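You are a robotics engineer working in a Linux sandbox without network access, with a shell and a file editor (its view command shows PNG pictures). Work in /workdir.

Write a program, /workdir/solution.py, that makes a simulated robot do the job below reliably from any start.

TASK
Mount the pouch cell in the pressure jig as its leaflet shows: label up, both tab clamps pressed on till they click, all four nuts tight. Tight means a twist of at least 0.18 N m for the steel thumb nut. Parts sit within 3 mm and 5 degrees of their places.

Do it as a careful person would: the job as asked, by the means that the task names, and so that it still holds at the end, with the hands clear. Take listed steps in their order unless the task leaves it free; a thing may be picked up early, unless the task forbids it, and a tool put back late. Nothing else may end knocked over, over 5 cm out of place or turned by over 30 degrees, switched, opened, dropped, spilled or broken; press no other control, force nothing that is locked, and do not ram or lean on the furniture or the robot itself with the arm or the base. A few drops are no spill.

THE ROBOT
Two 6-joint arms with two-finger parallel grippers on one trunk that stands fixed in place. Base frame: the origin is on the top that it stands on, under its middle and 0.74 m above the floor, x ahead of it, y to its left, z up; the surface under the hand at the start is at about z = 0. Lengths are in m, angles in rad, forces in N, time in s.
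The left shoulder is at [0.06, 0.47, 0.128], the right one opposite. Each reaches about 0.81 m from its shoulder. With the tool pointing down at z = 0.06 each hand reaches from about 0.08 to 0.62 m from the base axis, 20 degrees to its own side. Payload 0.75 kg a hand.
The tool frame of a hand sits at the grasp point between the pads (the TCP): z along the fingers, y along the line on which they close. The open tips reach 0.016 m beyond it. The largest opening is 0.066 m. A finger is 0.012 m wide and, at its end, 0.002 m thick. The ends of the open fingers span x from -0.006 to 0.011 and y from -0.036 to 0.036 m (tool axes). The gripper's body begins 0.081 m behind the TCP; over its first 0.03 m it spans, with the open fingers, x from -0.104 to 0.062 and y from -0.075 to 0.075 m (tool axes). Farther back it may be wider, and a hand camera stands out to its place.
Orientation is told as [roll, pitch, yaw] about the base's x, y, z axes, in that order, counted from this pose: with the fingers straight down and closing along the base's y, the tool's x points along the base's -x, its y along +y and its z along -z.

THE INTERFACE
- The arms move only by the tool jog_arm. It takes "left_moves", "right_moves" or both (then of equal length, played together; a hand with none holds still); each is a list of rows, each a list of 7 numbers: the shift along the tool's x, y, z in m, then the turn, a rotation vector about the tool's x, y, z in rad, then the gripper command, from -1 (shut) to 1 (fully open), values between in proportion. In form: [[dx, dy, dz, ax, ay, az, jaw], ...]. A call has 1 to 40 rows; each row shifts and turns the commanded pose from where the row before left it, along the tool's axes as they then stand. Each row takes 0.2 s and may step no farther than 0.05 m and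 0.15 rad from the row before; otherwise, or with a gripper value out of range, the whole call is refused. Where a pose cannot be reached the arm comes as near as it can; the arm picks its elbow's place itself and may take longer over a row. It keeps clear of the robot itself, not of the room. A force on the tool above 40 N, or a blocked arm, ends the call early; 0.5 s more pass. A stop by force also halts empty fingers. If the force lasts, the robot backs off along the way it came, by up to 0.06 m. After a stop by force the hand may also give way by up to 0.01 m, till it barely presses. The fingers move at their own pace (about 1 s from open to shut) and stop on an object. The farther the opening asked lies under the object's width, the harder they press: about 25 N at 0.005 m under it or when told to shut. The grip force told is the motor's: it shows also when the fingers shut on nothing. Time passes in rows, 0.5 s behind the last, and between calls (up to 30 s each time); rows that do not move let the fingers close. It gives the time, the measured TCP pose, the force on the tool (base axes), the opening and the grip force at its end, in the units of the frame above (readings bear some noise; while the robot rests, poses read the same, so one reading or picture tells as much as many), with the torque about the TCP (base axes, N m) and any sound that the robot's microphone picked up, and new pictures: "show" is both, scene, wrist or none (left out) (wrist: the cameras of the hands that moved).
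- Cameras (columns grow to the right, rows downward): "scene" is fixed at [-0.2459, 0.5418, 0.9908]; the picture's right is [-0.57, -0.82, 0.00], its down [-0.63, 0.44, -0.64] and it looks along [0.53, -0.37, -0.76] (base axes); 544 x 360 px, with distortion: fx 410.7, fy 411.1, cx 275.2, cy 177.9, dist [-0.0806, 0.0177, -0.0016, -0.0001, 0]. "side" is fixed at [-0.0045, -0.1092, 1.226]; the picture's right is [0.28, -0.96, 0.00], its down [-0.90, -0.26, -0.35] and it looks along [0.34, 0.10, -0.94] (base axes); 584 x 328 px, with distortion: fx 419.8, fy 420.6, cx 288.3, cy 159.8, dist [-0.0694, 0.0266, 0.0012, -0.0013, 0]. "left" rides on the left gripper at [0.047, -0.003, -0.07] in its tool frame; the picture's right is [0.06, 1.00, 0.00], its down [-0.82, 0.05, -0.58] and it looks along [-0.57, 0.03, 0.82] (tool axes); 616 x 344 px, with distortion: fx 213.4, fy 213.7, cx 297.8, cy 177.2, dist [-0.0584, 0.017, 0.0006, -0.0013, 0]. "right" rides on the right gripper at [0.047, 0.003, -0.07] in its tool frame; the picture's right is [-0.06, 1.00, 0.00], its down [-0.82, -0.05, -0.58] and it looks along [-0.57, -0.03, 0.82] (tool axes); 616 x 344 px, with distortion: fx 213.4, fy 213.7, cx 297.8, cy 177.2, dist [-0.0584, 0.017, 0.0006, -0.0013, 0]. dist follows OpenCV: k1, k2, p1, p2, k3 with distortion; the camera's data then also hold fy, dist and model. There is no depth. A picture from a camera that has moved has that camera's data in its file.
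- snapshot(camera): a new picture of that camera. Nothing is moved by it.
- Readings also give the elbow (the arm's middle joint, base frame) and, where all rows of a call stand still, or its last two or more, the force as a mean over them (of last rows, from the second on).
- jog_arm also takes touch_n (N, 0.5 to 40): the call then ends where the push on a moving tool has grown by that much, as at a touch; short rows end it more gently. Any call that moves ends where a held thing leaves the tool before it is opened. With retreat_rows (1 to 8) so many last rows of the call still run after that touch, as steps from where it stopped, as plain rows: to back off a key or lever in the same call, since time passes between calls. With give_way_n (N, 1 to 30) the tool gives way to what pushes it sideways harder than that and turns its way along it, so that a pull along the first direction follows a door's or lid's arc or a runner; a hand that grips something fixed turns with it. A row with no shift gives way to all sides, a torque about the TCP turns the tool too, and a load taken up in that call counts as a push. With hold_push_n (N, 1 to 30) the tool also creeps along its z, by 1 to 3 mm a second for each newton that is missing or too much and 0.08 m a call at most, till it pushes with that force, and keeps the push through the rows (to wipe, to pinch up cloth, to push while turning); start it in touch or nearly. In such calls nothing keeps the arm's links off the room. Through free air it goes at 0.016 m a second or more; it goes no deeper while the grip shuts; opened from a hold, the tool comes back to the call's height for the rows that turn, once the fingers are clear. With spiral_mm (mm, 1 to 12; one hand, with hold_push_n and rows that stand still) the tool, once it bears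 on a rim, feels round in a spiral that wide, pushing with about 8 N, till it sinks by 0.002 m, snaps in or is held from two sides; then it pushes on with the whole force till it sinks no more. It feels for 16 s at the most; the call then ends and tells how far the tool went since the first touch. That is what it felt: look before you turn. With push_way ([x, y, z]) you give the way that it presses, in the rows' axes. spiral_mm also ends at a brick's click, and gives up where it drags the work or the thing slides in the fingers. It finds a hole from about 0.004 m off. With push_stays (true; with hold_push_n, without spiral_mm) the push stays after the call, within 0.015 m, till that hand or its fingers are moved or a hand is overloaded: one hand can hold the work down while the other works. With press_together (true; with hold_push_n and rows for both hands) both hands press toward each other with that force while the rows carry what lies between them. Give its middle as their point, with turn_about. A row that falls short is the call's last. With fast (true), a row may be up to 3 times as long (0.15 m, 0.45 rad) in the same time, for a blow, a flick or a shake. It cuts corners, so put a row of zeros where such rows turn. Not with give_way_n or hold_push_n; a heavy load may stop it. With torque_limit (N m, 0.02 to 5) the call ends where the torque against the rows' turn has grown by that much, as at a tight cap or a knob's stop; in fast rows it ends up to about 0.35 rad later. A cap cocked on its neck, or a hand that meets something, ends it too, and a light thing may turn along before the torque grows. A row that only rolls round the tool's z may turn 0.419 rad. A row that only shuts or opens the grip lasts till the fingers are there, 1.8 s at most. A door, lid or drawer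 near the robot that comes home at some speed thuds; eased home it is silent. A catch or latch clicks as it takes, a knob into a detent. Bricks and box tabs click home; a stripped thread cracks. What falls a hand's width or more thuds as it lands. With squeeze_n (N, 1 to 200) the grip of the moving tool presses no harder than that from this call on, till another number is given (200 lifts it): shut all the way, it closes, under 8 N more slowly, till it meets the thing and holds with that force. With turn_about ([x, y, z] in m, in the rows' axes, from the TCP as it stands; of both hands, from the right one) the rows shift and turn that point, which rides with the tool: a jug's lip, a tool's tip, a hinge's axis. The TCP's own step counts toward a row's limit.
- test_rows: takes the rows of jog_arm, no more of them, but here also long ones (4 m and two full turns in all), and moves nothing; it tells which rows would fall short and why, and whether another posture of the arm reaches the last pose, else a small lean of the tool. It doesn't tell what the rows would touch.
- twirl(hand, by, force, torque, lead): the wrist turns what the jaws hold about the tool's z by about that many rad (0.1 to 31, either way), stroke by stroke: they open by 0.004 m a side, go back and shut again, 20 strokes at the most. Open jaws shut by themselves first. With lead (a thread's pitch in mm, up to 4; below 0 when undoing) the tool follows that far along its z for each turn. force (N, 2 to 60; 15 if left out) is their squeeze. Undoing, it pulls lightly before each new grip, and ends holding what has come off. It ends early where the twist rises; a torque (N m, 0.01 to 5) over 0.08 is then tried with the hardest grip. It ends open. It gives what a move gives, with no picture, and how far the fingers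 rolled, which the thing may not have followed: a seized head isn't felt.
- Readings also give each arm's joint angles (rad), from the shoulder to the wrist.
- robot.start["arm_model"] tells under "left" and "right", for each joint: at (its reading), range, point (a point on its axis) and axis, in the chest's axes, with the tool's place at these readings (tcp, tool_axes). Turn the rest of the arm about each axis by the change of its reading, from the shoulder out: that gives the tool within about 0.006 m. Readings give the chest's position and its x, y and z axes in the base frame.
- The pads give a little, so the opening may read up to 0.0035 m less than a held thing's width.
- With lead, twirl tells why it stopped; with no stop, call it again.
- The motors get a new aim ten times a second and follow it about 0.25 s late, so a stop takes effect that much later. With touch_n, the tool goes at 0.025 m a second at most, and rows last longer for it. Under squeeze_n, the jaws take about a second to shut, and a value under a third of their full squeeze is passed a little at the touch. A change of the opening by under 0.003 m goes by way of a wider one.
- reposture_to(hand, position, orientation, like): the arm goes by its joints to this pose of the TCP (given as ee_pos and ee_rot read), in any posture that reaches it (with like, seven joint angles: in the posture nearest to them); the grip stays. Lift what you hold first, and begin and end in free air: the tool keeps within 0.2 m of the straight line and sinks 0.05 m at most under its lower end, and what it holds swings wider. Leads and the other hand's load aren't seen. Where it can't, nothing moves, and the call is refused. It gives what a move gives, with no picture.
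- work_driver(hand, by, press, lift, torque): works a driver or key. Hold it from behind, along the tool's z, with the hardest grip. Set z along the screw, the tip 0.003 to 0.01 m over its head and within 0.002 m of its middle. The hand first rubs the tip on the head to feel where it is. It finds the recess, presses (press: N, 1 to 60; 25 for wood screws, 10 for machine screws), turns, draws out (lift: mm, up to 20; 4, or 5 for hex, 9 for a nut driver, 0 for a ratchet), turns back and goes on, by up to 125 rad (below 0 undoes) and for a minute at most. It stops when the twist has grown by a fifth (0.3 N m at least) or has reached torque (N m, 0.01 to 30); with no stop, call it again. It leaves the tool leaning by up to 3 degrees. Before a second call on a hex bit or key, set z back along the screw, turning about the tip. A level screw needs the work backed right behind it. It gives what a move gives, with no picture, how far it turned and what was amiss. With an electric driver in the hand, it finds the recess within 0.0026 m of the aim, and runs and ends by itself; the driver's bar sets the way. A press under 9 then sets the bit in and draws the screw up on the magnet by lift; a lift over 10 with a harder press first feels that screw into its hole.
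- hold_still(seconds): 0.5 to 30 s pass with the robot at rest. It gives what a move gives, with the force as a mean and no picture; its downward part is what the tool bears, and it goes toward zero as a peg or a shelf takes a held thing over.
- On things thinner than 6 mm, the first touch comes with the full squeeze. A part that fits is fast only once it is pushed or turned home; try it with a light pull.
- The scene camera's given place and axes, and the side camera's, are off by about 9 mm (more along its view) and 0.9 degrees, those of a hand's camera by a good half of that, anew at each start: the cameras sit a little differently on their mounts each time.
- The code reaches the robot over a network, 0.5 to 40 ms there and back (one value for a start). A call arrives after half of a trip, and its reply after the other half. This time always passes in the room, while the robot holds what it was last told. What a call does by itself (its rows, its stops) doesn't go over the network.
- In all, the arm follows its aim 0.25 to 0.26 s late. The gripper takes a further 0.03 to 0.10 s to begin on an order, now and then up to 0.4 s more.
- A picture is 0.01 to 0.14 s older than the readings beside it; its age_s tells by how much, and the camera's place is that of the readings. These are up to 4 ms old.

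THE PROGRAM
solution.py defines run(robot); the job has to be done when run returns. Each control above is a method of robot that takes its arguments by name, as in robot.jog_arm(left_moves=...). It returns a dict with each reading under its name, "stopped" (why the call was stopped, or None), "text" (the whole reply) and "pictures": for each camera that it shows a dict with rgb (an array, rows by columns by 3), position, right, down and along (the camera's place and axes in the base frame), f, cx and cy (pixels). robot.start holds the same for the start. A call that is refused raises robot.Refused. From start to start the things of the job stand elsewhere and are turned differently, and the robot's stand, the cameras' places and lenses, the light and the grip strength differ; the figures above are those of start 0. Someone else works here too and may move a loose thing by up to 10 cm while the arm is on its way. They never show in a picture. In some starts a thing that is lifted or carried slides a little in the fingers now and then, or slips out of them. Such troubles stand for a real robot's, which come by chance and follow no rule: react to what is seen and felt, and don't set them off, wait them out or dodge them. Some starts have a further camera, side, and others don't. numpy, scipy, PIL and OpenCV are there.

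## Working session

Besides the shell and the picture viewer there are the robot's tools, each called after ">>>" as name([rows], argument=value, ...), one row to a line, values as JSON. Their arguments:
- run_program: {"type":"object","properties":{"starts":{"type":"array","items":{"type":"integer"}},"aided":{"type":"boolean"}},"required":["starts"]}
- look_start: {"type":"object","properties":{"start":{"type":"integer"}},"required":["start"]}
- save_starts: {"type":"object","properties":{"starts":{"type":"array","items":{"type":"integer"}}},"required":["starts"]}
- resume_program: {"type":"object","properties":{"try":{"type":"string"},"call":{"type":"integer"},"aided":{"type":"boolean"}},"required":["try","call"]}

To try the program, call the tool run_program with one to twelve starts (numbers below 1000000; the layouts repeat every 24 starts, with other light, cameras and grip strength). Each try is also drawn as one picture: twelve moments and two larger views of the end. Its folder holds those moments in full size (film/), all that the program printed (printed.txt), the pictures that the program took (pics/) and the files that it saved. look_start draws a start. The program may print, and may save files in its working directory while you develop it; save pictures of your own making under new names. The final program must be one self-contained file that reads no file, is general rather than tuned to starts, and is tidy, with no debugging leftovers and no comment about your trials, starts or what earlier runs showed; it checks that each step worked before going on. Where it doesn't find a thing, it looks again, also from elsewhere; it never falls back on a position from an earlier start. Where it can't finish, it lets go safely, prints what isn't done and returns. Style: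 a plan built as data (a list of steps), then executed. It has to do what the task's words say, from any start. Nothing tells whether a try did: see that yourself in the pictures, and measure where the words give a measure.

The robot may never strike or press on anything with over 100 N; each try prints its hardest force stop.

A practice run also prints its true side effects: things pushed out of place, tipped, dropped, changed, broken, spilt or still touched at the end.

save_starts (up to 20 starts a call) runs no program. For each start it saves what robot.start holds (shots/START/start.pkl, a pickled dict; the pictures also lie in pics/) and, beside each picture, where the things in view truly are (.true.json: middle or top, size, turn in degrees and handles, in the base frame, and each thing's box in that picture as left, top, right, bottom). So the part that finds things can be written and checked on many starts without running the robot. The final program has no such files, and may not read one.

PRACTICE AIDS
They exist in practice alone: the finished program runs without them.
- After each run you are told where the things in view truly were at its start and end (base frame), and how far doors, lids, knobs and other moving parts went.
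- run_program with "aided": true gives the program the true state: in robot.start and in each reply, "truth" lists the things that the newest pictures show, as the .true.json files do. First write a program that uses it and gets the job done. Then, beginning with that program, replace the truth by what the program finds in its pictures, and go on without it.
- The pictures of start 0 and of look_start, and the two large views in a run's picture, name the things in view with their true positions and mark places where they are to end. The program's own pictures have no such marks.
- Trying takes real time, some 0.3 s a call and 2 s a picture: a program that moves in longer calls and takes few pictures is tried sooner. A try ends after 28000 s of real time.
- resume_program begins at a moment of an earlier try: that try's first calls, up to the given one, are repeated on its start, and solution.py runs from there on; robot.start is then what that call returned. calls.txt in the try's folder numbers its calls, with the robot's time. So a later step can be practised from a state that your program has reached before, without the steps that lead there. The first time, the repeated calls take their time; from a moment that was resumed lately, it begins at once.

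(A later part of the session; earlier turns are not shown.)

>>> run_program(starts=[96,97,98,99,100,101,102,103,104,105,106,107], aided=true)

```text
start 96: the program ran to its end; ended at 582 s after 407 calls; force stops 1, the hardest at 41 N; side effects: none; picture: runs/036_start96/film.png
truly, at the start (base frame, m): jig base middle [0.307, 0.212, 0.056], turned 14.0 degrees; silicone pad middle [0.108, 0.233, 0.004], turned -144.0 degrees; silicone pad middle [0.156, 0.364, 0.004], turned -3.0 degrees; pouch cell middle [0.4, 0.422, 0.011], turned -37.0 degrees; pressure plate middle [0.475, 0.28, 0.02], turned -90.0 degrees; black top plate middle [0.475, 0.12, 0.021], turned -90.0 degrees; blue spring middle [0.336, 0.089, 0.021], turned -14.0 degrees; blue spring middle [0.174, 0.188, 0.015], turned -28.0 degrees; blue spring middle [0.274, 0.09, 0.021], turned -112.0 degrees; blue spring middle [0.419, -0.055, 0.021], turned -92.0 degrees; black tab clamp middle [0.535, 0.018, 0.016], turned 38.0 degrees; red tab clamp middle [0.299, 0.422, 0.016], turned -95.0 degrees; steel thumb nut middle [0.071, 0.107, 0.007], turned 79.0 degrees; steel thumb nut middle [0.134, 0.13, 0.007], turned 98.0 degrees; steel thumb nut middle [0.117, -0.058, 0.007], turned 43.0 degrees; steel thumb nut middle [0.505, -0.058, 0.013], turned 144.0 degrees
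truly, at the end (base frame, m): jig base middle [0.307, 0.212, 0.056], turned 14.0 degrees; silicone pad middle [0.3, 0.232, 0.043], turned -158.0 degrees; silicone pad middle [0.292, 0.243, 0.041], turned 33.0 degrees; pouch cell middle [0.377, 0.4, 0.011], turned 60.0 degrees; pressure plate middle [0.475, 0.28, 0.02], turned -90.0 degrees; black top plate middle [0.475, 0.12, 0.021], turned -90.0 degrees; blue spring middle [0.336, 0.089, 0.021], turned -14.0 degrees; blue spring middle [0.174, 0.188, 0.015], turned -28.0 degrees; blue spring middle [0.274, 0.09, 0.021], turned -112.0 degrees; blue spring middle [0.419, -0.055, 0.021], turned -91.0 degrees; black tab clamp middle [0.535, 0.018, 0.016], turned 38.0 degrees; red tab clamp middle [0.299, 0.422, 0.016], turned -95.0 degrees; steel thumb nut middle [0.071, 0.107, 0.007], turned 79.0 degrees; steel thumb nut middle [0.134, 0.13, 0.007], turned 98.0 degrees; steel thumb nut middle [0.117, -0.058, 0.007], turned 43.0 degrees; steel thumb nut middle [0.505, -0.058, 0.013], turned 145.0 degrees
lay in the lower pad: INJECTED the held thing left the tool
lay in the lower pad: the arm did not get through: stopped in row 2 (left hand): the held thing left the tool; the commanded pose is now the measured one
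lay in the lower pad: the arm did not get through: stopped in row 8 (left hand): the force on the tool passed its limit at 41 N (the readings are from after the stop); the commanded pose is now the measured one
lay in the cell, label up: the hand comes down on something
lay in the cell, label up: the hand comes down on something
lay in the cell, label up: the hand comes down on something
lay in the cell, label up: the hand comes down on something
Not done: lay in the cell, label up; press on the red clamp; press on the black clamp; lay in the upper pad; put on the pressure plate; put on spring 1; put on spring 2; put on spring 3; put on spring 4; put on the top plate

start 97: the program ran to its end; ended at 1466 s after 1031 calls; force stops 0; side effects: none; picture: runs/036_start97/film.png
truly, at the start (base frame, m): jig base middle [0.231, 0.228, 0.056], turned -142.0 degrees; silicone pad middle [0.239, 0.37, 0.01], turned -90.0 degrees; silicone pad middle [0.25, 0.457, 0.01], turned -172.0 degrees; pouch cell middle [0.486, 0.359, 0.011], turned -71.0 degrees; pressure plate middle [0.442, 0.242, 0.02], turned 176.0 degrees; black top plate middle [0.475, 0.12, 0.021], turned -90.0 degrees; blue spring middle [0.258, -0.034, 0.021], turned -111.0 degrees; blue spring middle [0.165, -0.139, 0.015], turned 87.0 degrees; blue spring middle [0.437, -0.043, 0.021], turned -92.0 degrees; blue spring middle [0.221, -0.054, 0.021], turned 122.0 degrees; black tab clamp middle [0.335, 0.08, 0.016], turned -162.0 degrees; red tab clamp middle [0.343, 0.456, 0.016], turned 29.0 degrees; steel thumb nut middle [0.353, 0.357, 0.013], turned 97.0 degrees; steel thumb nut middle [0.398, 0.019, 0.013], turned -167.0 degrees; steel thumb nut middle [0.533,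 -0.062, 0.013], turned 95.0 degrees; steel thumb nut middle [0.386, 0.085, 0.013], turned -23.0 degrees
truly, at the end (base frame, m): jig base middle [0.23, 0.228, 0.056], turned -144.0 degrees; silicone pad middle [0.244, 0.21, 0.026], turned -144.0 degrees; silicone pad middle [0.243, 0.209, 0.044], turned -144.0 degrees; pouch cell middle [0.233, 0.224, 0.035], turned -144.0 degrees; pressure plate middle [0.244, 0.209, 0.061], turned -144.0 degrees; black top plate middle [0.238, 0.2, 0.106], turned -144.0 degrees; blue spring middle [0.267, 0.264, 0.071], turned -31.0 degrees; blue spring middle [0.301, 0.214, 0.071], turned -19.0 degrees; blue spring middle [0.185, 0.205, 0.071], turned 103.0 degrees; black tab clamp middle [0.217, 0.275, 0.041], turned -143.0 degrees; red tab clamp middle [0.191, 0.256, 0.041], turned -144.0 degrees; steel thumb nut middle [0.353, 0.357, 0.013], turned 97.0 degrees; steel thumb nut middle [0.398, 0.019, 0.013], turned -167.0 degrees; steel thumb nut middle [0.533, -0.062, 0.013], turned 95.0 degrees; steel thumb nut middle [0.386, 0.085, 0.013], turned -23.0 degrees; grey t-shirt middle [0.37, -0.468, 0.03], its own corners (two of the hem, then the upper outer ends) [[0.424, -0.538, 0.005], [0.407, -0.556, 0.006], [0.341, -0.51, 0.005], [0.358, -0.532, 0.005]], the middle of its top edge [0.337, -0.41, 0.032], 14% lying open
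lay in the cell, label up: INJECTED the held thing left the tool
put on the top plate: INJECTED the held thing left the tool
put on the top plate: no loose top plate is in sight
put on the top plate: no loose top plate is in sight
put on the top plate: no loose top plate is in sight
Not done: put on the top plate

start 98: the program ran to its end; ended at 980 s after 705 calls; force stops 0; side effects: none; picture: runs/036_start98/film.png
truly, at the start (base frame, m): jig base middle [0.297, 0.21, 0.056], turned -90.0 degrees; silicone pad middle [0.124, 0.134, 0.004], turned -18.0 degrees; silicone pad middle [0.275, 0.469, 0.01], turned 69.0 degrees; pouch cell middle [0.41, 0.414, 0.011], turned 11.0 degrees; pressure plate middle [0.476, 0.237, 0.02], turned 73.0 degrees; black top plate middle [0.487, 0.099, 0.021], turned 2.0 degrees; blue spring middle [0.288, 0.366, 0.021], turned -23.0 degrees; blue spring middle [0.131, 0.309, 0.015], turned 138.0 degrees; blue spring middle [0.308, 0.301, 0.021], turned -171.0 degrees; blue spring middle [0.269, 0.107, 0.021], turned -144.0 degrees; black tab clamp middle [0.328, 0.081, 0.016], turned -124.0 degrees; red tab clamp middle [0.245, 0.305, 0.016], turned -62.0 degrees; steel thumb nut middle [0.164, 0.211, 0.007], turned 131.0 degrees; steel thumb nut middle [0.555, -0.072, 0.007], turned 141.0 degrees; steel thumb nut middle [0.205, 0.024, 0.011], turned 21.0 degrees; steel thumb nut middle [0.395, -0.026, 0.013], turned 77.0 degrees
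truly, at the end (base frame, m): jig base middle [0.298, 0.21, 0.056], turned -90.0 degrees; silicone pad middle [0.32, 0.21, 0.026], turned 90.0 degrees; silicone pad middle [0.32, 0.21, 0.044], turned 90.0 degrees; pouch cell middle [0.302, 0.21, 0.035], turned -90.0 degrees; pressure plate middle [0.316, 0.2, 0.089], turned 90.0 degrees; black top plate middle [0.487, 0.099, 0.021], turned 2.0 degrees; blue spring middle [0.288, 0.366, 0.021], turned -23.0 degrees; blue spring middle [0.131, 0.309, 0.015], turned 138.0 degrees; blue spring middle [0.308, 0.301, 0.021], turned -171.0 degrees; blue spring middle [0.268, 0.042, 0.021], turned -151.0 degrees; black tab clamp middle [0.252, 0.226, 0.041], turned -90.0 degrees; red tab clamp middle [0.252, 0.194, 0.041], turned -89.0 degrees; steel thumb nut middle [0.164, 0.211, 0.007], turned 131.0 degrees; steel thumb nut middle [0.555, -0.072, 0.007], turned 141.0 degrees; steel thumb nut middle [0.204, 0.024, 0.011], turned 21.0 degrees; steel thumb nut middle [0.395, -0.026, 0.013], turned 77.0 degrees
press on the red clamp: INJECTED the held thing left the tool
put on the pressure plate: INJECTED the held thing left the tool
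put on the pressure plate: no loose pressure plate is in sight
put on the pressure plate: no loose pressure plate is in sight
put on the pressure plate: no loose pressure plate is in sight
Not done: put on the pressure plate; put on spring 1; put on spring 2; put on spring 3; put on spring 4; put on the top plate

start 99: the program ran to its end; ended at 1028 s after 719 calls; force stops 0; side effects: none; picture: runs/036_start99/film.png
truly, at the start (base frame, m): jig base middle [0.288, 0.202, 0.056], turned -180.0 degrees; silicone pad middle [0.235, 0.359, 0.01], turned -11.0 degrees; silicone pad middle [0.243, 0.454, 0.01], turned -54.0 degrees; pouch cell middle [0.371, 0.354, 0.011], turned -2.0 degrees; pressure plate middle [0.475, 0.28, 0.02], turned -90.0 degrees; black top plate middle [0.475, 0.12, 0.021], turned -90.0 degrees; blue spring middle [0.225, 0.057, 0.021], turned 79.0 degrees; blue spring middle [0.284, -0.076, 0.021], turned -77.0 degrees; blue spring middle [0.475, -0.089, 0.015], turned 150.0 degrees; blue spring middle [0.113, -0.019, 0.015], turned 98.0 degrees; black tab clamp middle [0.406, 0.104, 0.016], turned -142.0 degrees; red tab clamp middle [0.555, 0.17, 0.01], turned 168.0 degrees; steel thumb nut middle [0.181, 0.227, 0.007], turned -95.0 degrees; steel thumb nut middle [0.041, 0.083, 0.007], turned -121.0 degrees; steel thumb nut middle [0.384, -0.033, 0.013], turned -88.0 degrees; steel thumb nut middle [0.117, 0.199, 0.007], turned 104.0 degrees
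truly, at the end (base frame, m): jig base middle [0.288, 0.202, 0.056], turned -180.0 degrees; silicone pad middle [0.288, 0.18, 0.026], turned 0.0 degrees; silicone pad middle [0.288, 0.179, 0.044], turned 0.0 degrees; pouch cell middle [0.288, 0.198, 0.035], turned -180.0 degrees; pressure plate middle [0.288, 0.18, 0.061], turned 180.0 degrees; black top plate middle [0.288, 0.18, 0.101], turned -180.0 degrees; blue spring middle [0.238, 0.15, 0.071], turned -30.0 degrees; blue spring middle [0.338, 0.15, 0.071], turned -155.0 degrees; black tab clamp middle [0.304, 0.248, 0.041], turned 180.0 degrees; red tab clamp middle [0.272, 0.248, 0.041], turned -179.0 degrees; steel thumb nut middle [0.181, 0.227, 0.007], turned -95.0 degrees; steel thumb nut middle [0.041, 0.083, 0.007], turned -121.0 degrees; steel thumb nut middle [0.384, -0.033, 0.013], turned -87.0 degrees; steel thumb nut middle [0.117, 0.199, 0.007], turned 104.0 degrees; jig kit board middle [0.375, 0.21, 0.01], turned -90.0 degrees; grey t-shirt middle [0.37, -0.468, 0.03], its own corners (two of the hem, then the upper outer ends) [[0.424, -0.538, 0.005], [0.407, -0.556, 0.006], [0.341, -0.51, 0.005], [0.358, -0.532, 0.005]], the middle of its top edge [0.337, -0.41, 0.032], 14% lying open
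press on the black clamp: INJECTED the held thing left the tool
lay in the upper pad: the silicone pad has slid too far in the fingers
lay in the upper pad: the silicone pad is no longer where it was
lay in the upper pad: the silicone pad has slid too far in the fingers
get clear: the arm did not get through: stopped in row 13 (left hand): the held thing left the tool; the commanded pose is now the measured one
put on spring 3: INJECTED the held thing left the tool
The cell is mounted.

start 100: the program ran to its end; ended at 1015 s after 689 calls; force stops 0; side effects: none; picture: runs/036_start100/film.png
truly, at the start (base frame, m): jig base middle [0.3, 0.208, 0.056], turned 167.0 degrees; silicone pad middle [0.129, 0.176, 0.004], turned 170.0 degrees; silicone pad middle [0.27, 0.44, 0.01], turned -90.0 degrees; pouch cell middle [0.371, 0.434, 0.011], turned -119.0 degrees; pressure plate middle [0.475, 0.28, 0.02], turned -90.0 degrees; black top plate middle [0.482, 0.077, 0.021], turned -179.0 degrees; blue spring middle [0.107, 0.313, 0.015], turned 110.0 degrees; blue spring middle [0.177, 0.07, 0.015], turned 118.0 degrees; blue spring middle [0.359, -0.042, 0.021], turned -136.0 degrees; blue spring middle [0.42, -0.014, 0.021], turned -139.0 degrees; black tab clamp middle [0.507, -0.099, 0.014], turned 154.0 degrees; red tab clamp middle [0.531, 0.449, 0.016], turned 149.0 degrees; steel thumb nut middle [0.269, -0.034, 0.013], turned 178.0 degrees; steel thumb nut middle [0.269, 0.057, 0.013], turned -110.0 degrees; steel thumb nut middle [0.363, 0.076, 0.013], turned 35.0 degrees; steel thumb nut middle [0.204, -0.007, 0.01], turned 135.0 degrees
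truly, at the end (base frame, m): jig base middle [0.3, 0.208, 0.056], turned 167.0 degrees; silicone pad middle [0.295, 0.185, 0.026], turned 167.0 degrees; silicone pad middle [0.295, 0.186, 0.044], turned -12.0 degrees; pouch cell middle [0.3, 0.204, 0.035], turned 167.0 degrees; pressure plate middle [0.296, 0.186, 0.061], turned 167.0 degrees; black top plate middle [0.295, 0.186, 0.101], turned 167.0 degrees; blue spring middle [0.253, 0.227, 0.071], turned 100.0 degrees; blue spring middle [0.24, 0.168, 0.071], turned -125.0 degrees; blue spring middle [0.337, 0.146, 0.071], turned -126.0 degrees; black tab clamp middle [0.326, 0.249, 0.041], turned 167.0 degrees; red tab clamp middle [0.295, 0.256, 0.041], turned 169.0 degrees; steel thumb nut middle [0.486, 0.216, 0.019], turned -3.0 degrees; steel thumb nut middle [0.351, 0.204, 0.101], turned 175.0 degrees; steel thumb nut middle [0.363, 0.076, 0.013], turned 35.0 degrees; steel thumb nut middle [0.204, -0.007, 0.01], turned 135.0 degrees; jig kit board middle [0.375, 0.21, 0.01], turned -90.0 degrees
lay in the upper pad: INJECTED the held thing left the tool
put on the pressure plate: the arm did not get through: stopped in row 8 (left hand): the held thing left the tool; the commanded pose is now the measured one
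screw on nut 1: INJECTED the held thing left the tool
The cell is mounted.

start 101: the program ran to its end; ended at 1353 s after 870 calls; force stops 0; side effects: none; picture: runs/036_start101/film.png
truly, at the start (base frame, m): jig base middle [0.297, 0.21, 0.056], turned -90.0 degrees; silicone pad middle [0.135, 0.352, 0.004], turned -4.0 degrees; silicone pad middle [0.27, 0.44, 0.01], turned -90.0 degrees; pouch cell middle [0.393, 0.453, 0.011], turned 65.0 degrees; pressure plate middle [0.459, 0.271, 0.02], turned -169.0 degrees; black top plate middle [0.475, 0.12, 0.021], turned -90.0 degrees; blue spring middle [0.126, 0.172, 0.015], turned 17.0 degrees; blue spring middle [0.215, -0.094, 0.015], turned 159.0 degrees; blue spring middle [0.408, 0.122, 0.021], turned 123.0 degrees; blue spring middle [0.281, -0.062, 0.021], turned -177.0 degrees; black tab clamp middle [0.192, 0.115, 0.014], turned 81.0 degrees; red tab clamp middle [0.498, 0.419, 0.016], turned -76.0 degrees; steel thumb nut middle [0.554, -0.041, 0.007], turned 101.0 degrees; steel thumb nut middle [0.17, 0.18, 0.007], turned 163.0 degrees; steel thumb nut middle [0.297, 0.312, 0.013], turned -23.0 degrees; steel thumb nut middle [0.358, -0.038, 0.013], turned -163.0 degrees
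truly, at the end (base frame, m): jig base middle [0.298, 0.21, 0.056], turned -90.0 degrees; silicone pad middle [0.32, 0.21, 0.026], turned 90.0 degrees; silicone pad middle [0.32, 0.21, 0.044], turned -90.0 degrees; pouch cell middle [0.302, 0.209, 0.035], turned -90.0 degrees; pressure plate middle [0.321, 0.21, 0.061], turned 90.0 degrees; black top plate middle [0.32, 0.211, 0.101], turned -90.0 degrees; blue spring middle [0.29, 0.26, 0.071], turned 48.0 degrees; blue spring middle [0.35, 0.26, 0.071], turned -24.0 degrees; blue spring middle [0.291, 0.16, 0.071], turned 65.0 degrees; blue spring middle [0.35, 0.16, 0.071], turned -112.0 degrees; black tab clamp middle [0.252, 0.226, 0.041], turned -90.0 degrees; red tab clamp middle [0.252, 0.194, 0.041], turned -90.0 degrees; steel thumb nut middle [0.554, -0.041, 0.007], turned 101.0 degrees; steel thumb nut middle [0.35, 0.16, 0.101], turned 99.0 degrees; steel thumb nut middle [0.29, 0.26, 0.101], turned -112.0 degrees; steel thumb nut middle [0.354, 0.136, 0.019], turned -164.0 degrees
put on the pressure plate: INJECTED the held thing left the tool
put on spring 2: INJECTED the held thing left the tool
screw on nut 2: INJECTED the held thing left the tool
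screw on nut 2: the thumb nut is no longer where it was
The cell is mounted.

start 102: the program ran to its end; ended at 970 s after 646 calls; force stops 0; side effects: none; picture: runs/036_start102/film.png
truly, at the start (base frame, m): jig base middle [0.271, 0.173, 0.056], turned -90.0 degrees; silicone pad middle [0.189, 0.364, 0.008], turned 171.0 degrees; silicone pad middle [0.251, 0.442, 0.01], turned 175.0 degrees; pouch cell middle [0.353, 0.346, 0.011], turned 180.0 degrees; pressure plate middle [0.475, 0.28, 0.02], turned -90.0 degrees; black top plate middle [0.475, 0.12, 0.021], turned -90.0 degrees; blue spring middle [0.245, 0.335, 0.021], turned 168.0 degrees; blue spring middle [0.21, -0.096, 0.007], turned 163.0 degrees; blue spring middle [0.17, 0.186, 0.015], turned -156.0 degrees; blue spring middle [0.497, -0.077, 0.021], turned 109.0 degrees; black tab clamp middle [0.633, -0.031, 0.01], turned 57.0 degrees; red tab clamp middle [0.55, 0.359, 0.01], turned -154.0 degrees; steel thumb nut middle [0.091, 0.239, 0.007], turned -93.0 degrees; steel thumb nut middle [0.368, -0.067, 0.013], turned -77.0 degrees; steel thumb nut middle [0.397, 0.245, 0.013], turned 173.0 degrees; steel thumb nut middle [0.118, 0.052, 0.007], turned 79.0 degrees
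truly, at the end (base frame, m): jig base middle [0.271, 0.173, 0.056], turned -89.0 degrees; silicone pad middle [0.293, 0.173, 0.026], turned 90.0 degrees; silicone pad middle [0.293, 0.174, 0.044], turned -89.0 degrees; pouch cell middle [0.275, 0.172, 0.035], turned -89.0 degrees; pressure plate middle [0.293, 0.174, 0.061], turned -89.0 degrees; black top plate middle [0.293, 0.174, 0.101], turned -89.0 degrees; blue spring middle [0.263, 0.222, 0.071], turned 163.0 degrees; blue spring middle [0.323, 0.223, 0.071], turned -79.0 degrees; blue spring middle [0.323, 0.123, 0.071], turned 179.0 degrees; blue spring middle [0.263, 0.123, 0.071], turned 116.0 degrees; black tab clamp middle [0.225, 0.188, 0.041], turned -89.0 degrees; red tab clamp middle [0.225, 0.156, 0.041], turned -89.0 degrees; steel thumb nut middle [0.091, 0.239, 0.007], turned -93.0 degrees; steel thumb nut middle [0.368, -0.067, 0.013], turned -77.0 degrees; steel thumb nut middle [0.397, 0.245, 0.013], turned 173.0 degrees; steel thumb nut middle [0.118, 0.052, 0.007], turned 79.0 degrees
press on the black clamp: INJECTED the held thing left the tool
put on the top plate: INJECTED the held thing left the tool
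The cell is mounted.

start 103: the program ran to its end; ended at 964 s after 641 calls; force stops 0; side effects: none; picture: runs/036_start103/film.png
truly, at the start (base frame, m): jig base middle [0.297, 0.21, 0.056], turned -90.0 degrees; silicone pad middle [0.356, 0.428, 0.01], turned -41.0 degrees; silicone pad middle [0.257, 0.318, 0.01], turned 89.0 degrees; pouch cell middle [0.118, 0.238, 0.005], turned -87.0 degrees; pressure plate middle [0.455, 0.31, 0.02], turned -6.0 degrees; black top plate middle [0.491, 0.146, 0.021], turned 45.0 degrees; blue spring middle [0.191, -0.036, 0.015], turned -37.0 degrees; blue spring middle [0.196, 0.144, 0.015], turned -89.0 degrees; blue spring middle [0.314, -0.066, 0.021], turned 76.0 degrees; blue spring middle [0.216, 0.076, 0.021], turned -96.0 degrees; black tab clamp middle [0.397, -0.09, 0.01], turned 111.0 degrees; red tab clamp middle [0.489, 0.402, 0.016], turned -78.0 degrees; steel thumb nut middle [0.305, 0.115, 0.013], turned -4.0 degrees; steel thumb nut middle [0.085, 0.012, 0.007], turned 40.0 degrees; steel thumb nut middle [0.266, 0.045, 0.013], turned -98.0 degrees; steel thumb nut middle [0.402, 0.02, 0.013], turned 163.0 degrees
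truly, at the end (base frame, m): jig base middle [0.297, 0.211, 0.056], turned -89.0 degrees; silicone pad middle [0.319, 0.211, 0.044], turned 91.0 degrees; silicone pad middle [0.32, 0.212, 0.026], turned 91.0 degrees; pouch cell middle [0.301, 0.212, 0.035], turned -89.0 degrees; pressure plate middle [0.32, 0.212, 0.061], turned -89.0 degrees; black top plate middle [0.319, 0.211, 0.101], turned 91.0 degrees; blue spring middle [0.288, 0.261, 0.071], turned 4.0 degrees; blue spring middle [0.349, 0.262, 0.071], turned 43.0 degrees; blue spring middle [0.29, 0.161, 0.071], turned 114.0 degrees; blue spring middle [0.35, 0.162, 0.071], turned -64.0 degrees; black tab clamp middle [0.251, 0.226, 0.041], turned -90.0 degrees; red tab clamp middle [0.251, 0.194, 0.041], turned -89.0 degrees; steel thumb nut middle [0.305, 0.115, 0.013], turned -4.0 degrees; steel thumb nut middle [0.085, 0.012, 0.007], turned 40.0 degrees; steel thumb nut middle [0.289, 0.261, 0.101], turned 118.0 degrees; steel thumb nut middle [0.402, 0.02, 0.013], turned 163.0 degrees
lay in the cell, label up: INJECTED the held thing left the tool
press on the black clamp: the black tab clamp is no longer where it was
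put on spring 4: INJECTED the held thing left the tool
screw on nut 1: INJECTED the held thing left the tool
get clear: the arm did not get through: stopped in row 3 (left hand): the held thing left the tool; the commanded pose is now the measured one
The cell is mounted.

start 104: the program ran to its end; ended at 1736 s after 1234 calls; force stops 0; side effects: none; picture: runs/036_start104/film.png
truly, at the start (base frame, m): jig base middle [0.196, 0.199, 0.053], turned -3.0 degrees; silicone pad middle [0.098, 0.335, 0.004], turned -156.0 degrees; silicone pad middle [0.362, 0.315, 0.01], turned 154.0 degrees; pouch cell middle [0.375, 0.46, 0.011], turned 86.0 degrees; pressure plate middle [0.457, 0.315, 0.02], turned 92.0 degrees; black top plate middle [0.475, 0.12, 0.021], turned -90.0 degrees; blue spring middle [0.31, 0.063, 0.021], turned 59.0 degrees; blue spring middle [0.41, 0.199, 0.021], turned 115.0 degrees; blue spring middle [0.24, 0.296, 0.021], turned -78.0 degrees; blue spring middle [0.557, -0.067, 0.015], turned -56.0 degrees; black tab clamp middle [0.216, -0.035, 0.016], turned 13.0 degrees; red tab clamp middle [0.498, 0.419, 0.017], turned 147.0 degrees; steel thumb nut middle [0.506, -0.069, 0.013], turned -159.0 degrees; steel thumb nut middle [0.384, 0.114, 0.013], turned 110.0 degrees; steel thumb nut middle [0.192, 0.062, 0.007], turned -27.0 degrees; steel thumb nut middle [0.302, 0.015, 0.013], turned 17.0 degrees
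truly, at the end (base frame, m): jig base middle [0.2, 0.198, 0.053], turned 1.0 degrees; silicone pad middle [0.201, 0.221, 0.023], turned -179.0 degrees; silicone pad middle [0.199, 0.221, 0.044], turned 180.0 degrees; pouch cell middle [0.201, 0.203, 0.032], turned 1.0 degrees; pressure plate middle [0.228, 0.213, 0.09], turned 29.0 degrees; black top plate middle [0.475, 0.12, 0.021], turned -90.0 degrees; blue spring middle [0.31, 0.063, 0.021], turned 59.0 degrees; blue spring middle [0.41, 0.199, 0.021], turned 116.0 degrees; blue spring middle [0.24, 0.296, 0.021], turned -78.0 degrees; blue spring middle [0.557, -0.067, 0.015], turned -56.0 degrees; black tab clamp middle [0.185, 0.152, 0.037], turned 1.0 degrees; red tab clamp middle [0.217, 0.153, 0.039], turned 1.0 degrees; steel thumb nut middle [0.506, -0.069, 0.013], turned -159.0 degrees; steel thumb nut middle [0.384, 0.114, 0.013], turned 110.0 degrees; steel thumb nut middle [0.192, 0.062, 0.007], turned -27.0 degrees; steel thumb nut middle [0.302, 0.015, 0.013], turned 17.0 degrees
lay in the lower pad: the silicone pad is no longer where it was
lay in the lower pad: the silicone pad has slid too far in the fingers
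lay in the lower pad: INJECTED the held thing left the tool
press on the red clamp: the red tab clamp does not go onto its seat
lay in the upper pad: the silicone pad has slid too far in the fingers
put on the pressure plate: INJECTED the held thing left the tool
put on the pressure plate: no loose pressure plate is in sight
put on the pressure plate: no loose pressure plate is in sight
put on the pressure plate: no loose pressure plate is in sight
Not done: put on the pressure plate; put on spring 1; put on spring 2; put on spring 3; put on spring 4; put on the top plate

start 105: the program ran to its end; ended at 1706 s after 1171 calls; force stops 0; side effects: none; picture: runs/036_start105/film.png
truly, at the start (base frame, m): jig base middle [0.298, 0.21, 0.056], turned -90.0 degrees; silicone pad middle [0.19, 0.428, 0.008], turned -172.0 degrees; silicone pad middle [0.309, 0.441, 0.01], turned 99.0 degrees; pouch cell middle [0.176, 0.211, 0.005], turned 4.0 degrees; pressure plate middle [0.491, 0.345, 0.02], turned 88.0 degrees; black top plate middle [0.475, 0.12, 0.021], turned -90.0 degrees; blue spring middle [0.563, 0.175, 0.007], turned 92.0 degrees; blue spring middle [0.163, 0.11, 0.015], turned -40.0 degrees; blue spring middle [0.537, -0.058, 0.021], turned -92.0 degrees; blue spring middle [0.408, -0.095, 0.007], turned 0.0 degrees; black tab clamp middle [0.208, -0.028, 0.013], turned -66.0 degrees; red tab clamp middle [0.387, 0.383, 0.016], turned -68.0 degrees; steel thumb nut middle [0.526, 0.02, 0.013], turned -123.0 degrees; steel thumb nut middle [0.272, -0.072, 0.013], turned -47.0 degrees; steel thumb nut middle [0.191, 0.316, 0.007], turned -174.0 degrees; steel thumb nut middle [0.411, -0.005, 0.013], turned 83.0 degrees
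truly, at the end (base frame, m): jig base middle [0.298, 0.209, 0.056], turned -89.0 degrees; silicone pad middle [0.321, 0.209, 0.026], turned 91.0 degrees; silicone pad middle [0.32, 0.21, 0.044], turned 91.0 degrees; pouch cell middle [0.303, 0.209, 0.035], turned -89.0 degrees; pressure plate middle [0.32, 0.21, 0.061], turned 91.0 degrees; black top plate middle [0.373, 0.205, 0.089], turned -36.0 degrees; blue spring middle [0.349, 0.26, 0.07], turned 90.0 degrees; blue spring middle [0.29, 0.259, 0.07], turned -5.0 degrees; blue spring middle [0.351, 0.16, 0.071], turned -149.0 degrees; blue spring middle [0.291, 0.159, 0.071], turned 172.0 degrees; black tab clamp middle [0.252, 0.224, 0.041], turned -89.0 degrees; red tab clamp middle [0.252, 0.192, 0.041], turned -89.0 degrees; steel thumb nut middle [0.526, 0.02, 0.013], turned -124.0 degrees; steel thumb nut middle [0.272, -0.072, 0.013], turned -48.0 degrees; steel thumb nut middle [0.191, 0.316, 0.007], turned -174.0 degrees; steel thumb nut middle [0.411, -0.005, 0.013], turned 83.0 degrees
lay in the upper pad: INJECTED the held thing left the tool
put on spring 2: INJECTED the held thing left the tool
put on the top plate: INJECTED the held thing left the tool
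put on the top plate: no loose top plate is in sight
put on the top plate: no loose top plate is in sight
put on the top plate: no loose top plate is in sight
Not done: put on the top plate

start 106: the program ran to its end; ended at 843 s after 557 calls; force stops 0; side effects: none; picture: runs/036_start106/film.png
truly, at the start (base frame, m): jig base middle [0.297, 0.21, 0.056], turned -90.0 degrees; silicone pad middle [0.259, 0.39, 0.01], turned -156.0 degrees; silicone pad middle [0.127, 0.325, 0.004], turned 163.0 degrees; pouch cell middle [0.359, 0.409, 0.011], turned -49.0 degrees; pressure plate middle [0.47, 0.254, 0.02], turned -15.0 degrees; black top plate middle [0.475, 0.12, 0.021], turned -90.0 degrees; blue spring middle [0.292, -0.095, 0.007], turned -178.0 degrees; blue spring middle [0.192, 0.026, 0.015], turned -57.0 degrees; blue spring middle [0.401, -0.047, 0.021], turned 38.0 degrees; blue spring middle [0.299, 0.12, 0.021], turned 115.0 degrees; black tab clamp middle [0.403, 0.081, 0.016], turned -91.0 degrees; red tab clamp middle [0.508, 0.34, 0.016], turned 85.0 degrees; steel thumb nut middle [0.35, 0.063, 0.013], turned -157.0 degrees; steel thumb nut middle [0.288, 0.005, 0.013], turned -117.0 degrees; steel thumb nut middle [0.343, 0.317, 0.013], turned -87.0 degrees; steel thumb nut middle [0.158, 0.125, 0.007], turned -134.0 degrees
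truly, at the end (base frame, m): jig base middle [0.298, 0.21, 0.056], turned -90.0 degrees; silicone pad middle [0.321, 0.21, 0.044], turned -90.0 degrees; silicone pad middle [0.32, 0.211, 0.026], turned -90.0 degrees; pouch cell middle [0.302, 0.21, 0.035], turned -90.0 degrees; pressure plate middle [0.321, 0.21, 0.061], turned -90.0 degrees; black top plate middle [0.321, 0.21, 0.101], turned -90.0 degrees; blue spring middle [0.35, 0.26, 0.071], turned -25.0 degrees; blue spring middle [0.29, 0.261, 0.071], turned -67.0 degrees; blue spring middle [0.29, 0.161, 0.071], turned 67.0 degrees; blue spring middle [0.35, 0.16, 0.071], turned -23.0 degrees; black tab clamp middle [0.252, 0.226, 0.041], turned -90.0 degrees; red tab clamp middle [0.252, 0.194, 0.041], turned -92.0 degrees; steel thumb nut middle [0.35, 0.063, 0.013], turned -157.0 degrees; steel thumb nut middle [0.288, 0.005, 0.013], turned -117.0 degrees; steel thumb nut middle [0.291, 0.26, 0.101], turned 129.0 degrees; steel thumb nut middle [0.158, 0.125, 0.007], turned -134.0 degrees
press on the red clamp: INJECTED the held thing left the tool
put on spring 1: INJECTED the held thing left the tool
screw on nut 1: INJECTED the held thing left the tool
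The cell is mounted.

start 107: the program ran to its end; ended at 1102 s after 728 calls; force stops 0; side effects: none; picture: runs/036_start107/film.png
truly, at the start (base frame, m): jig base middle [0.295, 0.195, 0.056], turned 96.0 degrees; silicone pad middle [0.3, 0.067, 0.01], turned 3.0 degrees; silicone pad middle [0.187, 0.425, 0.008], turned -162.0 degrees; pouch cell middle [0.382, 0.455, 0.011], turned -105.0 degrees; pressure plate middle [0.492, 0.271, 0.02], turned 51.0 degrees; black top plate middle [0.475, 0.12, 0.021], turned -90.0 degrees; blue spring middle [0.191, 0.021, 0.015], turned 113.0 degrees; blue spring middle [0.261, -0.013, 0.021], turned -141.0 degrees; blue spring middle [0.428, 0.007, 0.021], turned 129.0 degrees; blue spring middle [0.363, -0.051, 0.021], turned -135.0 degrees; black tab clamp middle [0.477, 0.026, 0.016], turned -44.0 degrees; red tab clamp middle [0.36, 0.332, 0.016], turned -161.0 degrees; steel thumb nut middle [0.145, 0.11, 0.007], turned 66.0 degrees; steel thumb nut middle [0.529, -0.019, 0.013], turned 12.0 degrees; steel thumb nut middle [0.372, -0.007, 0.013], turned -1.0 degrees; steel thumb nut middle [0.504, -0.067, 0.013], turned -116.0 degrees
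truly, at the end (base frame, m): jig base middle [0.295, 0.195, 0.056], turned 96.0 degrees; silicone pad middle [0.274, 0.192, 0.026], turned 96.0 degrees; silicone pad middle [0.274, 0.193, 0.044], turned 96.0 degrees; pouch cell middle [0.291, 0.194, 0.035], turned 96.0 degrees; pressure plate middle [0.273, 0.192, 0.061], turned 96.0 degrees; black top plate middle [0.273, 0.193, 0.101], turned -84.0 degrees; blue spring middle [0.308, 0.146, 0.071], turned 138.0 degrees; blue spring middle [0.248, 0.14, 0.071], turned -158.0 degrees; blue spring middle [0.238, 0.239, 0.071], turned 121.0 degrees; blue spring middle [0.298, 0.246, 0.071], turned -107.0 degrees; black tab clamp middle [0.343, 0.184, 0.041], turned 96.0 degrees; red tab clamp middle [0.34, 0.216, 0.041], turned 96.0 degrees; steel thumb nut middle [0.145, 0.11, 0.007], turned 66.0 degrees; steel thumb nut middle [0.529, -0.019, 0.013], turned 12.0 degrees; steel thumb nut middle [0.308, 0.146, 0.101], turned -136.0 degrees; steel thumb nut middle [0.238, 0.239, 0.101], turned -136.0 degrees
lay in the lower pad: the silicone pad has slid too far in the fingers
get clear: the arm did not get through: stopped in row 7 (left hand): the held thing left the tool; the commanded pose is now the measured one
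lay in the cell, label up: INJECTED the held thing left the tool
press on the black clamp: the black tab clamp is no longer where it was
screw on nut 2: INJECTED the held thing left the tool
The cell is mounted.
```

```bash
cd /workdir; ./lg 036_start96 | sed -n '/lower pad/,/the cell/p' | cut -c1-170 | head -70
```

```text
== lay in the lower pad [43] 70.7 03:06
 inspect silicone pad [158.6 364.8   4.3] moved [0.2 0.1 0.1] lean 0 score 0.72 [49]
 plan None (3.4, 20)
  confirm [-0.2 -0.3 -0.1] 0.83
  confirm [ 0.3 -0.1 -0.1] 0.81
   settle 0.7 [-0.2 -0.2 -0. ] bias [-0.6  1.5 -0.4]
  closed 49.0 23.0N
  hold [ 0.1 -1.  -2.4] [-7.2 -1.2 -0.1] 0.80/0.80 n1 open 49.0 [58]
  hold [  0.3  -5.4 -10.5] [-31.7  -3.3   1.6] 0.77/0.24 n20 open 48.9 [60]
  hold [-0.4 -0.1 -0.9] [-1.9  1.4  0.4] 0.81/0.81 n1 open 49.3 [62]
 inspect silicone pad [181.9  64.9   9.2] moved [  2.5  -5.4 -12.4] lean 1 score 0.60 [72]
 plan 0.0 None
  confirm [ 0.2 -0.1 -0.2] 0.66
  confirm [ 0.2  0.2 -0.2] 0.61
   settle 0.7 [0.3 0.1 0.3] bias [-0.6  0.8  0.2]
  closed 49.0 22.9N
  hold [ 0.2 -0.5 -0.5] [-1.7 -2.9  0.4] 0.77/0.77 n1 open 49.0 [81]
INJECT ('lower pad', 1) [84]
TROUBLE lay in the lower pad INJECTED the held thing left the tool [84] ['lay_in', 'bring', 'bring', 'sight', 'drop']
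  jig [-0.1  0.2  0. ] [-0. -0.  0.] 0.46 0.46 0.46
  jig [ 0.2 -0.2  0. ] [-0.  -0.   0.1] 0.47 0.47 0.47
 VERIFY 1 [-0.6 -0.6 -0.3] [-0.8  0.3  1.8] 0.06 [96]
  jig [0.1 0.1 0. ] [-0.  -0.  -0.1] 0.44 0.44 0.44
 VERIFY 3 [-1.2  0.3 -0.7] [-0.1 -0.2  1.2] 0.06 [102]
 inspect silicone pad [291.1 254.3  33. ] moved [-16.4  39.4  23.4] lean 11 score 0.30 [108]
 plan None (3.8, 10)
  confirm [ 1.1 -0.  -0. ] 0.27
  confirm [ 0.   1.8 -0. ] 0.20
   settle 0.7 [ 0.6 -0.3  0.4] bias [-0.   0.2 -0.6]
   STOP [115] stopped in row 2 (left hand): the held thing left the tool; the commanded pose is now the measured one
TROUBLE lay in the lower pad the arm did not get through: stopped in row 2 (left hand): the held thing left the tool; the commanded pose is now the measured one [115] ['l
  jig [-0.2  0.1  0. ] [-0. -0. -0.] 0.53 0.53 0.53
 inspect silicone pad [291.6 256.5  32.6] moved [-0.5  0.4 -0.4] lean 22 score 0.11 [131]
 inspect silicone pad [109.9 232.9   4.5] moved [-0.1  0.3  0.5] lean 0 score 0.63 [180]
 plan 0.1 None
  confirm [ 0.2 -0.5 -0. ] 0.79
  confirm [ 0. -0.  0.] 0.80
   settle 0.7 [-0.2 -0.2 -0.1] bias [ 0.1  0.2 -1.6]
  closed 48.9 22.8N
  hold [-0.  -0.1  0.2] [ 0.3  0.2 -0.3] 0.77/0.77 n1 open 48.9 [189]
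  hold [ 0.  -0.  -0.1] [0.1 0.1 0. ] 0.72/0.72 n1 open 48.9 [191]
  bare 0.33
  jig [-0.3 -0.5 -0. ] [ 0.   0.  -0.1] 0.35 0.35 0.35
  hold [-0.   0.1  0.1] [-0.1 -0.2 -0.1] 0.72/0.72 n1 open 48.9 [193]
   settle 1.2 [ 0.7 -0.7  1. ] bias [-1.5  3.  -8.6]
   laid 18.5 [ 0.  -1.2  1.8] [ 1.  -1.6  7.4] [-4.1, 4.2, 22.0]
  jig [0.  0.5 0. ] [ 0.  -0.   0.2] 0.53 0.53 0.53
 VERIFY 1 [-2.4  0.4 -0.3] [-0.9  1.9  5.3] 0.46 [203]
  jig [ 0.3 -0.   0. ] [-0.  -0.  -0.2] 0.43 0.43 0.43
 VERIFY 3 [-1.3  2.1  3.4] [1.3 0.7 3.7] 0.30 [209]
   STOP [213] stopped in row 8 (left hand): the force on the tool passed its limit at 41 N (the readings are from after the stop); the commanded pose is now the measured 
TROUBLE lay in the lower pad the arm did not get through: stopped in row 8 (left hand): the force on the tool passed its limit at 41 N (the readings are from after the st
  jig [0.1 0.  0. ] [-0. -0.  0.] 0.46 0.46 0.46
  jig [ 0.1 -0.1  0. ] [-0.  -0.   0.1] 0.48 0.48 0.48
 VERIFY 1 [-0.7  1.4  0.8] [-1.  -1.4  2.5] 0.34 [225]
== lay in the cell, label up [225] 323.0 03:11
```

```bash
cd /workdir; for s in 99 104 107; do echo "--- $s"; ./lg 036_start$s | grep -B9 -A3 "slid too far" | grep -v "settle\|bare\|  jig" | cut -c1-150; done
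```

```text
--- 99
== lay in the upper pad [305] 452.3 03:13
 inspect silicone pad [240.6 450.1  10.4] moved [0.  0.1 0.1] lean 0 score 0.52 [311]
 plan 0.5 None
  confirm [0.2 0.1 0. ] 0.72
  confirm [ 0.  -0.1  0.2] 0.75
  closed 49.1 21.2N
  hold [-0.  -0.   0.2] [ 0.2 -0.2  0.2] 0.75/0.75 n1 open 49.1 [321]
  hold [-0.1  0.1 -4.8] [2.4 0.4 0.1] 0.74/0.42 n20 open 49.1 [323]
TROUBLE lay in the upper pad the silicone pad has slid too far in the fingers [323] ['lay_in', 'bring', 'bring', 'sight', 'sight', 'insist_on_firm_hol
  hold [0.  0.1 0.1] [ 0.1  0.1 -0. ] 0.78/0.78 n1 open 49.1 [327]
--
  hold [ 0.1 -0.1 -0.2] [ 0.5 -0.5  0.2] 0.75/0.75 n1 open 58.8 [428]
 inspect silicone pad [109.9 109.    4.6] moved [ 0.1  0.1 -0.2] lean 0 score 0.73 [438]
 plan 0.4 None
  confirm [0.3 0.  0.1] 0.78
  confirm [ 0.2  0.2 -0.1] 0.82
  closed 49.0 20.9N
  hold [-0.1  0.   0.2] [ 0.5  0.1 -0.1] 0.76/0.76 n1 open 49.0 [448]
  hold [ 0.   0.2 -3.1] [ 2.4 -0.1  0.4] 0.74/0.74 n1 open 49.0 [450]
TROUBLE lay in the upper pad the silicone pad has slid too far in the fingers [450] ['lay_in', 'bring', 'bring', 'sight', 'sight', 'insist_on_firm_hol
   STOP [453] stopped in row 13 (left hand): the held thing left the tool; the commanded pose is now the measured one
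TROUBLE get clear the arm did not get through: stopped in row 13 (left hand): the held thing left the tool; the commanded pose is now the measured one
--- 104
  hold [ 0.5 -0.1  0.2] [-1.1 -0.7 -1.6] 0.25/0.25 n20 open 49.1 [84]
 inspect silicone pad [265.4 380.3  10.3] moved [-2.9 -0.5  0.4] lean 0 score 0.51 [94]
 plan 0.1 None
  confirm [-0.1 -0.1  0.1] 0.59
  confirm [ 0.1  0.1 -0.1] 0.64
  closed 49.1 25.3N
  hold [-0.2 -0.2 -0.2] [0.2 0.6 0.2] 0.61/0.61 n1 open 49.1 [106]
  hold [ 0.1  0.1 -5.4] [ 3.8 -0.4 -0. ] 0.68/0.43 n20 open 49.1 [108]
TROUBLE lay in the lower pad the silicone pad has slid too far in the fingers [108] ['lay_in', 'bring', 'bring', 'sight', 'sight', 'insist_on_firm_hol
  hold [-0.1  0.1  0. ] [-0.4 -0.1 -0. ] 0.63/0.63 n1 open 49.1 [112]
--
== lay in the upper pad [346] 504.9 03:16
 inspect silicone pad [359.  325.2  10.2] moved [ 0.4 -0.   0.1] lean 0 score 0.53 [352]
 plan 0.6 None
  confirm [ 0.2 -0.2  0.1] 0.54
  confirm [ 0.2  0.2 -0.1] 0.59
  closed 48.9 25.2N
  hold [-0.2 -0.  -0.3] [0.4 0.2 0.1] 0.65/0.65 n1 open 48.9 [361]
  hold [ 0.   0.3 -3.6] [ 3.3  0.2 -0. ] 0.69/0.69 n1 open 48.9 [363]
TROUBLE lay in the upper pad the silicone pad has slid too far in the fingers [363] ['lay_in', 'bring', 'bring', 'sight', 'sight', 'insist_on_firm_hol
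  hold [ 0.   0.1 -0.1] [-0.6 -0.1 -0. ] 0.66/0.66 n1 open 48.9 [367]
--- 107
== lay in the lower pad [43] 70.6 03:07
 inspect silicone pad [301.1  65.4  10.4] moved [-0.2 -0.2 -0.1] lean 0 score 0.58 [49]
 plan 0.5 None
  confirm [ 0.  -0.1  0.1] 0.60
  confirm [-0.1 -0.1 -0. ] 0.71
  closed 48.7 32.3N
  hold [0.  0.1 0. ] [-0.3  0.3 -0.1] 0.69/0.69 n1 open 48.7 [59]
  hold [ 0.  -0.2 -5. ] [-2.9 -0.2 -0. ] 0.72/0.39 n20 open 48.7 [61]
TROUBLE lay in the lower pad the silicone pad has slid too far in the fingers [61] ['lay_in', 'bring', 'bring', 'sight', 'sight', 'insist_on_firm_hold
   STOP [64] stopped in row 7 (left hand): the held thing left the tool; the commanded pose is now the measured one
TROUBLE get clear the arm did not get through: stopped in row 7 (left hand): the held thing left the tool; the commanded pose is now the measured one 
```

```bash
cd /workdir/dev; for s in 97 98 104 105; do echo "-- $s"; ../lg 036_start$s 2>/dev/null| head -0; grep -A12 "INJECT ('[tp]" ../runs/036_start$s/log.txt | grep -v "  jig" | cut -c1-120 | head -7; done; cat pv.py; cat sv.py
```

```text
-- 97
INJECT ('top plate', 1) [470]
TROUBLE put on the top plate INJECTED the held thing left the tool [470] ['thread_on', 'bring', 'bring', 'sight', 'drop'
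 VERIFY 1 [-0.5  0.9 -1.4] [-2.1 -0.6 -0.1] 0.06 [482]
 VERIFY 3 [-1.8  2.  -0.4] [-2.5 -2.3  0. ] 0.04 [488]
 inspect top plate [250.7 192.    9.8] moved [ 1.3 -0.8 -0. ] lean 1 score 0.00 [494]
jig base [(array([232.4, 230.7]), 0.5)]
top plate []
-- 98
INJECT ('pressure plate', 1) [263]
TROUBLE put on the pressure plate INJECTED the held thing left the tool [263] ['thread_on', 'bring', 'bring', 'sight', '
 VERIFY 1 [-0.4  0.3  0.5] [-0.3  0.9 -0.2] 0.06 [275]
 VERIFY 3 [-2.9 -3.4  0. ] [-3.5  2.5 -0.2] 0.09 [281]
 inspect pressure plate [340.2 196.2   9.5] moved [-2.7  0.6 -0.4] lean 3 score 0.00 [287]
jig base [(array([300.6, 207.9]), 0.42)]
top plate [(array([490.2,  95.6]), 0.83)]
-- 104
INJECT ('pressure plate', 1) [435]
TROUBLE put on the pressure plate INJECTED the held thing left the tool [435] ['thread_on', 'bring', 'bring', 'sight', '
 VERIFY 1 [0.6 1.8 0.1] [-1.8  1.  -0.6] 0.03 [447]
 VERIFY 3 [ 1.  -1.2 -0.5] [-0.1  0.6  0.8] 0.04 [453]
 inspect pressure plate [202.5 209.1   9.9] moved [ 0.3 -0.   0. ] lean 0 score 0.00 [459]
jig base [(array([197.7, 204.9]), 0.46)]
top plate [(array([476.4, 132.6]), 0.71)]
-- 105
INJECT ('top plate', 1) [448]
TROUBLE put on the top plate INJECTED the held thing left the tool [448] ['thread_on', 'bring', 'bring', 'sight', 'drop'
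 VERIFY 1 [-2.2  1.2 -0.1] [ 0.2 -1.6 -0.3] 0.06 [580]
 VERIFY 3 [-1.2 -1.2 -1.3] [-2.5  1.9  0.4] 0.05 [586]
 inspect top plate [345.5 206.5   9.5] moved [-0.3  2.  -0.3] lean 4 score 0.00 [592]
jig base [(array([306.6, 218.3]), 0.41)]
top plate []
from load import *
# pv.py run calls... : raw pictures
L=calls(sys.argv[1]);ims=[]
for i in map(int,sys.argv[2:]):
    while L[i]['name']!='snapshot': i+=1
    im=np.ascontiguousarray(L[i]['r']['pictures']['left']['rgb'][:,:,::-1]);cv2.putText(im,str(i),(2,12),0,.5,(0,255,255));ims.append(im)
mont(ims,'v/a.png',2)
from off import *
import json
def truths(s):
    T=[]
    for f in glob.glob(f'/workdir/shots/{s%24}/pics/*.true.json'):
        j=json.load(open(f));j=j if isinstance(j,list) else [v for v in j.values() if isinstance(v,list) and v and isinstance(v[0],dict)][0]
        for t in j:
            if t['name'] in NAMES and not any(u['name']==t['name'] and u['centre']==t['centre'] for u in T):T.append(t)
    return T
def one(n):
    rig,B,L=scene(n,60);V=views(rig,L,0,37);del L;B=Bench(B.mat,rig.kinematics.shoulder);t0=time.time();E=Evidence(V,*WORK_AREA);sc=[];out=[]
    for k in KINDS:
        B.search(k,E,V);got=B.loose(k);sc.append('%s%d:%02d/%02d'%(k.name[:3],len(got),100*min([b.score for b in got]+[.99]),100*max([b.score for b in B.last if b not in got]+[0])))
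    for t in truths(int(n.split('start')[1])):
        k,o=NAMES[t['name']];d,b=min([(length(carry(b.pose,np.array(o)*MM)-t['centre']),b) for b in B.loose(k)]+[(9,None)],key=first)
        tilt=b and np.arccos(min(1,b.pose[2,2] if k.period else abs(b.pose[2,2])))/DEG;tt=t['tilt'] if k.period else min(t['tilt'],180-t['tilt'])
        if d>.012 or abs(tilt-tt)>9 or k is JIG and (tt or tilt>.5): out.append('%s(%d,%d)T%d d%.0f'%(k.name[:3],t['centre'][0]*1e3,t['centre'][1]*1e3,t['tilt'],d*1000)+(' t%.1f s%.2f'%(tilt,b.score) if d<.02 else ''))
    print(n,'%.0fs'%(time.time()-t0),*sc,'|','; '.join(out),flush=True)
if __name__=='__main__':
    import multiprocessing as mp
    with mp.Pool(3) as p: p.map(one,[os.path.basename(r) for a in sys.argv[1:] for r in sorted(glob.glob('/workdir/runs/%s*'%a))],1)
```

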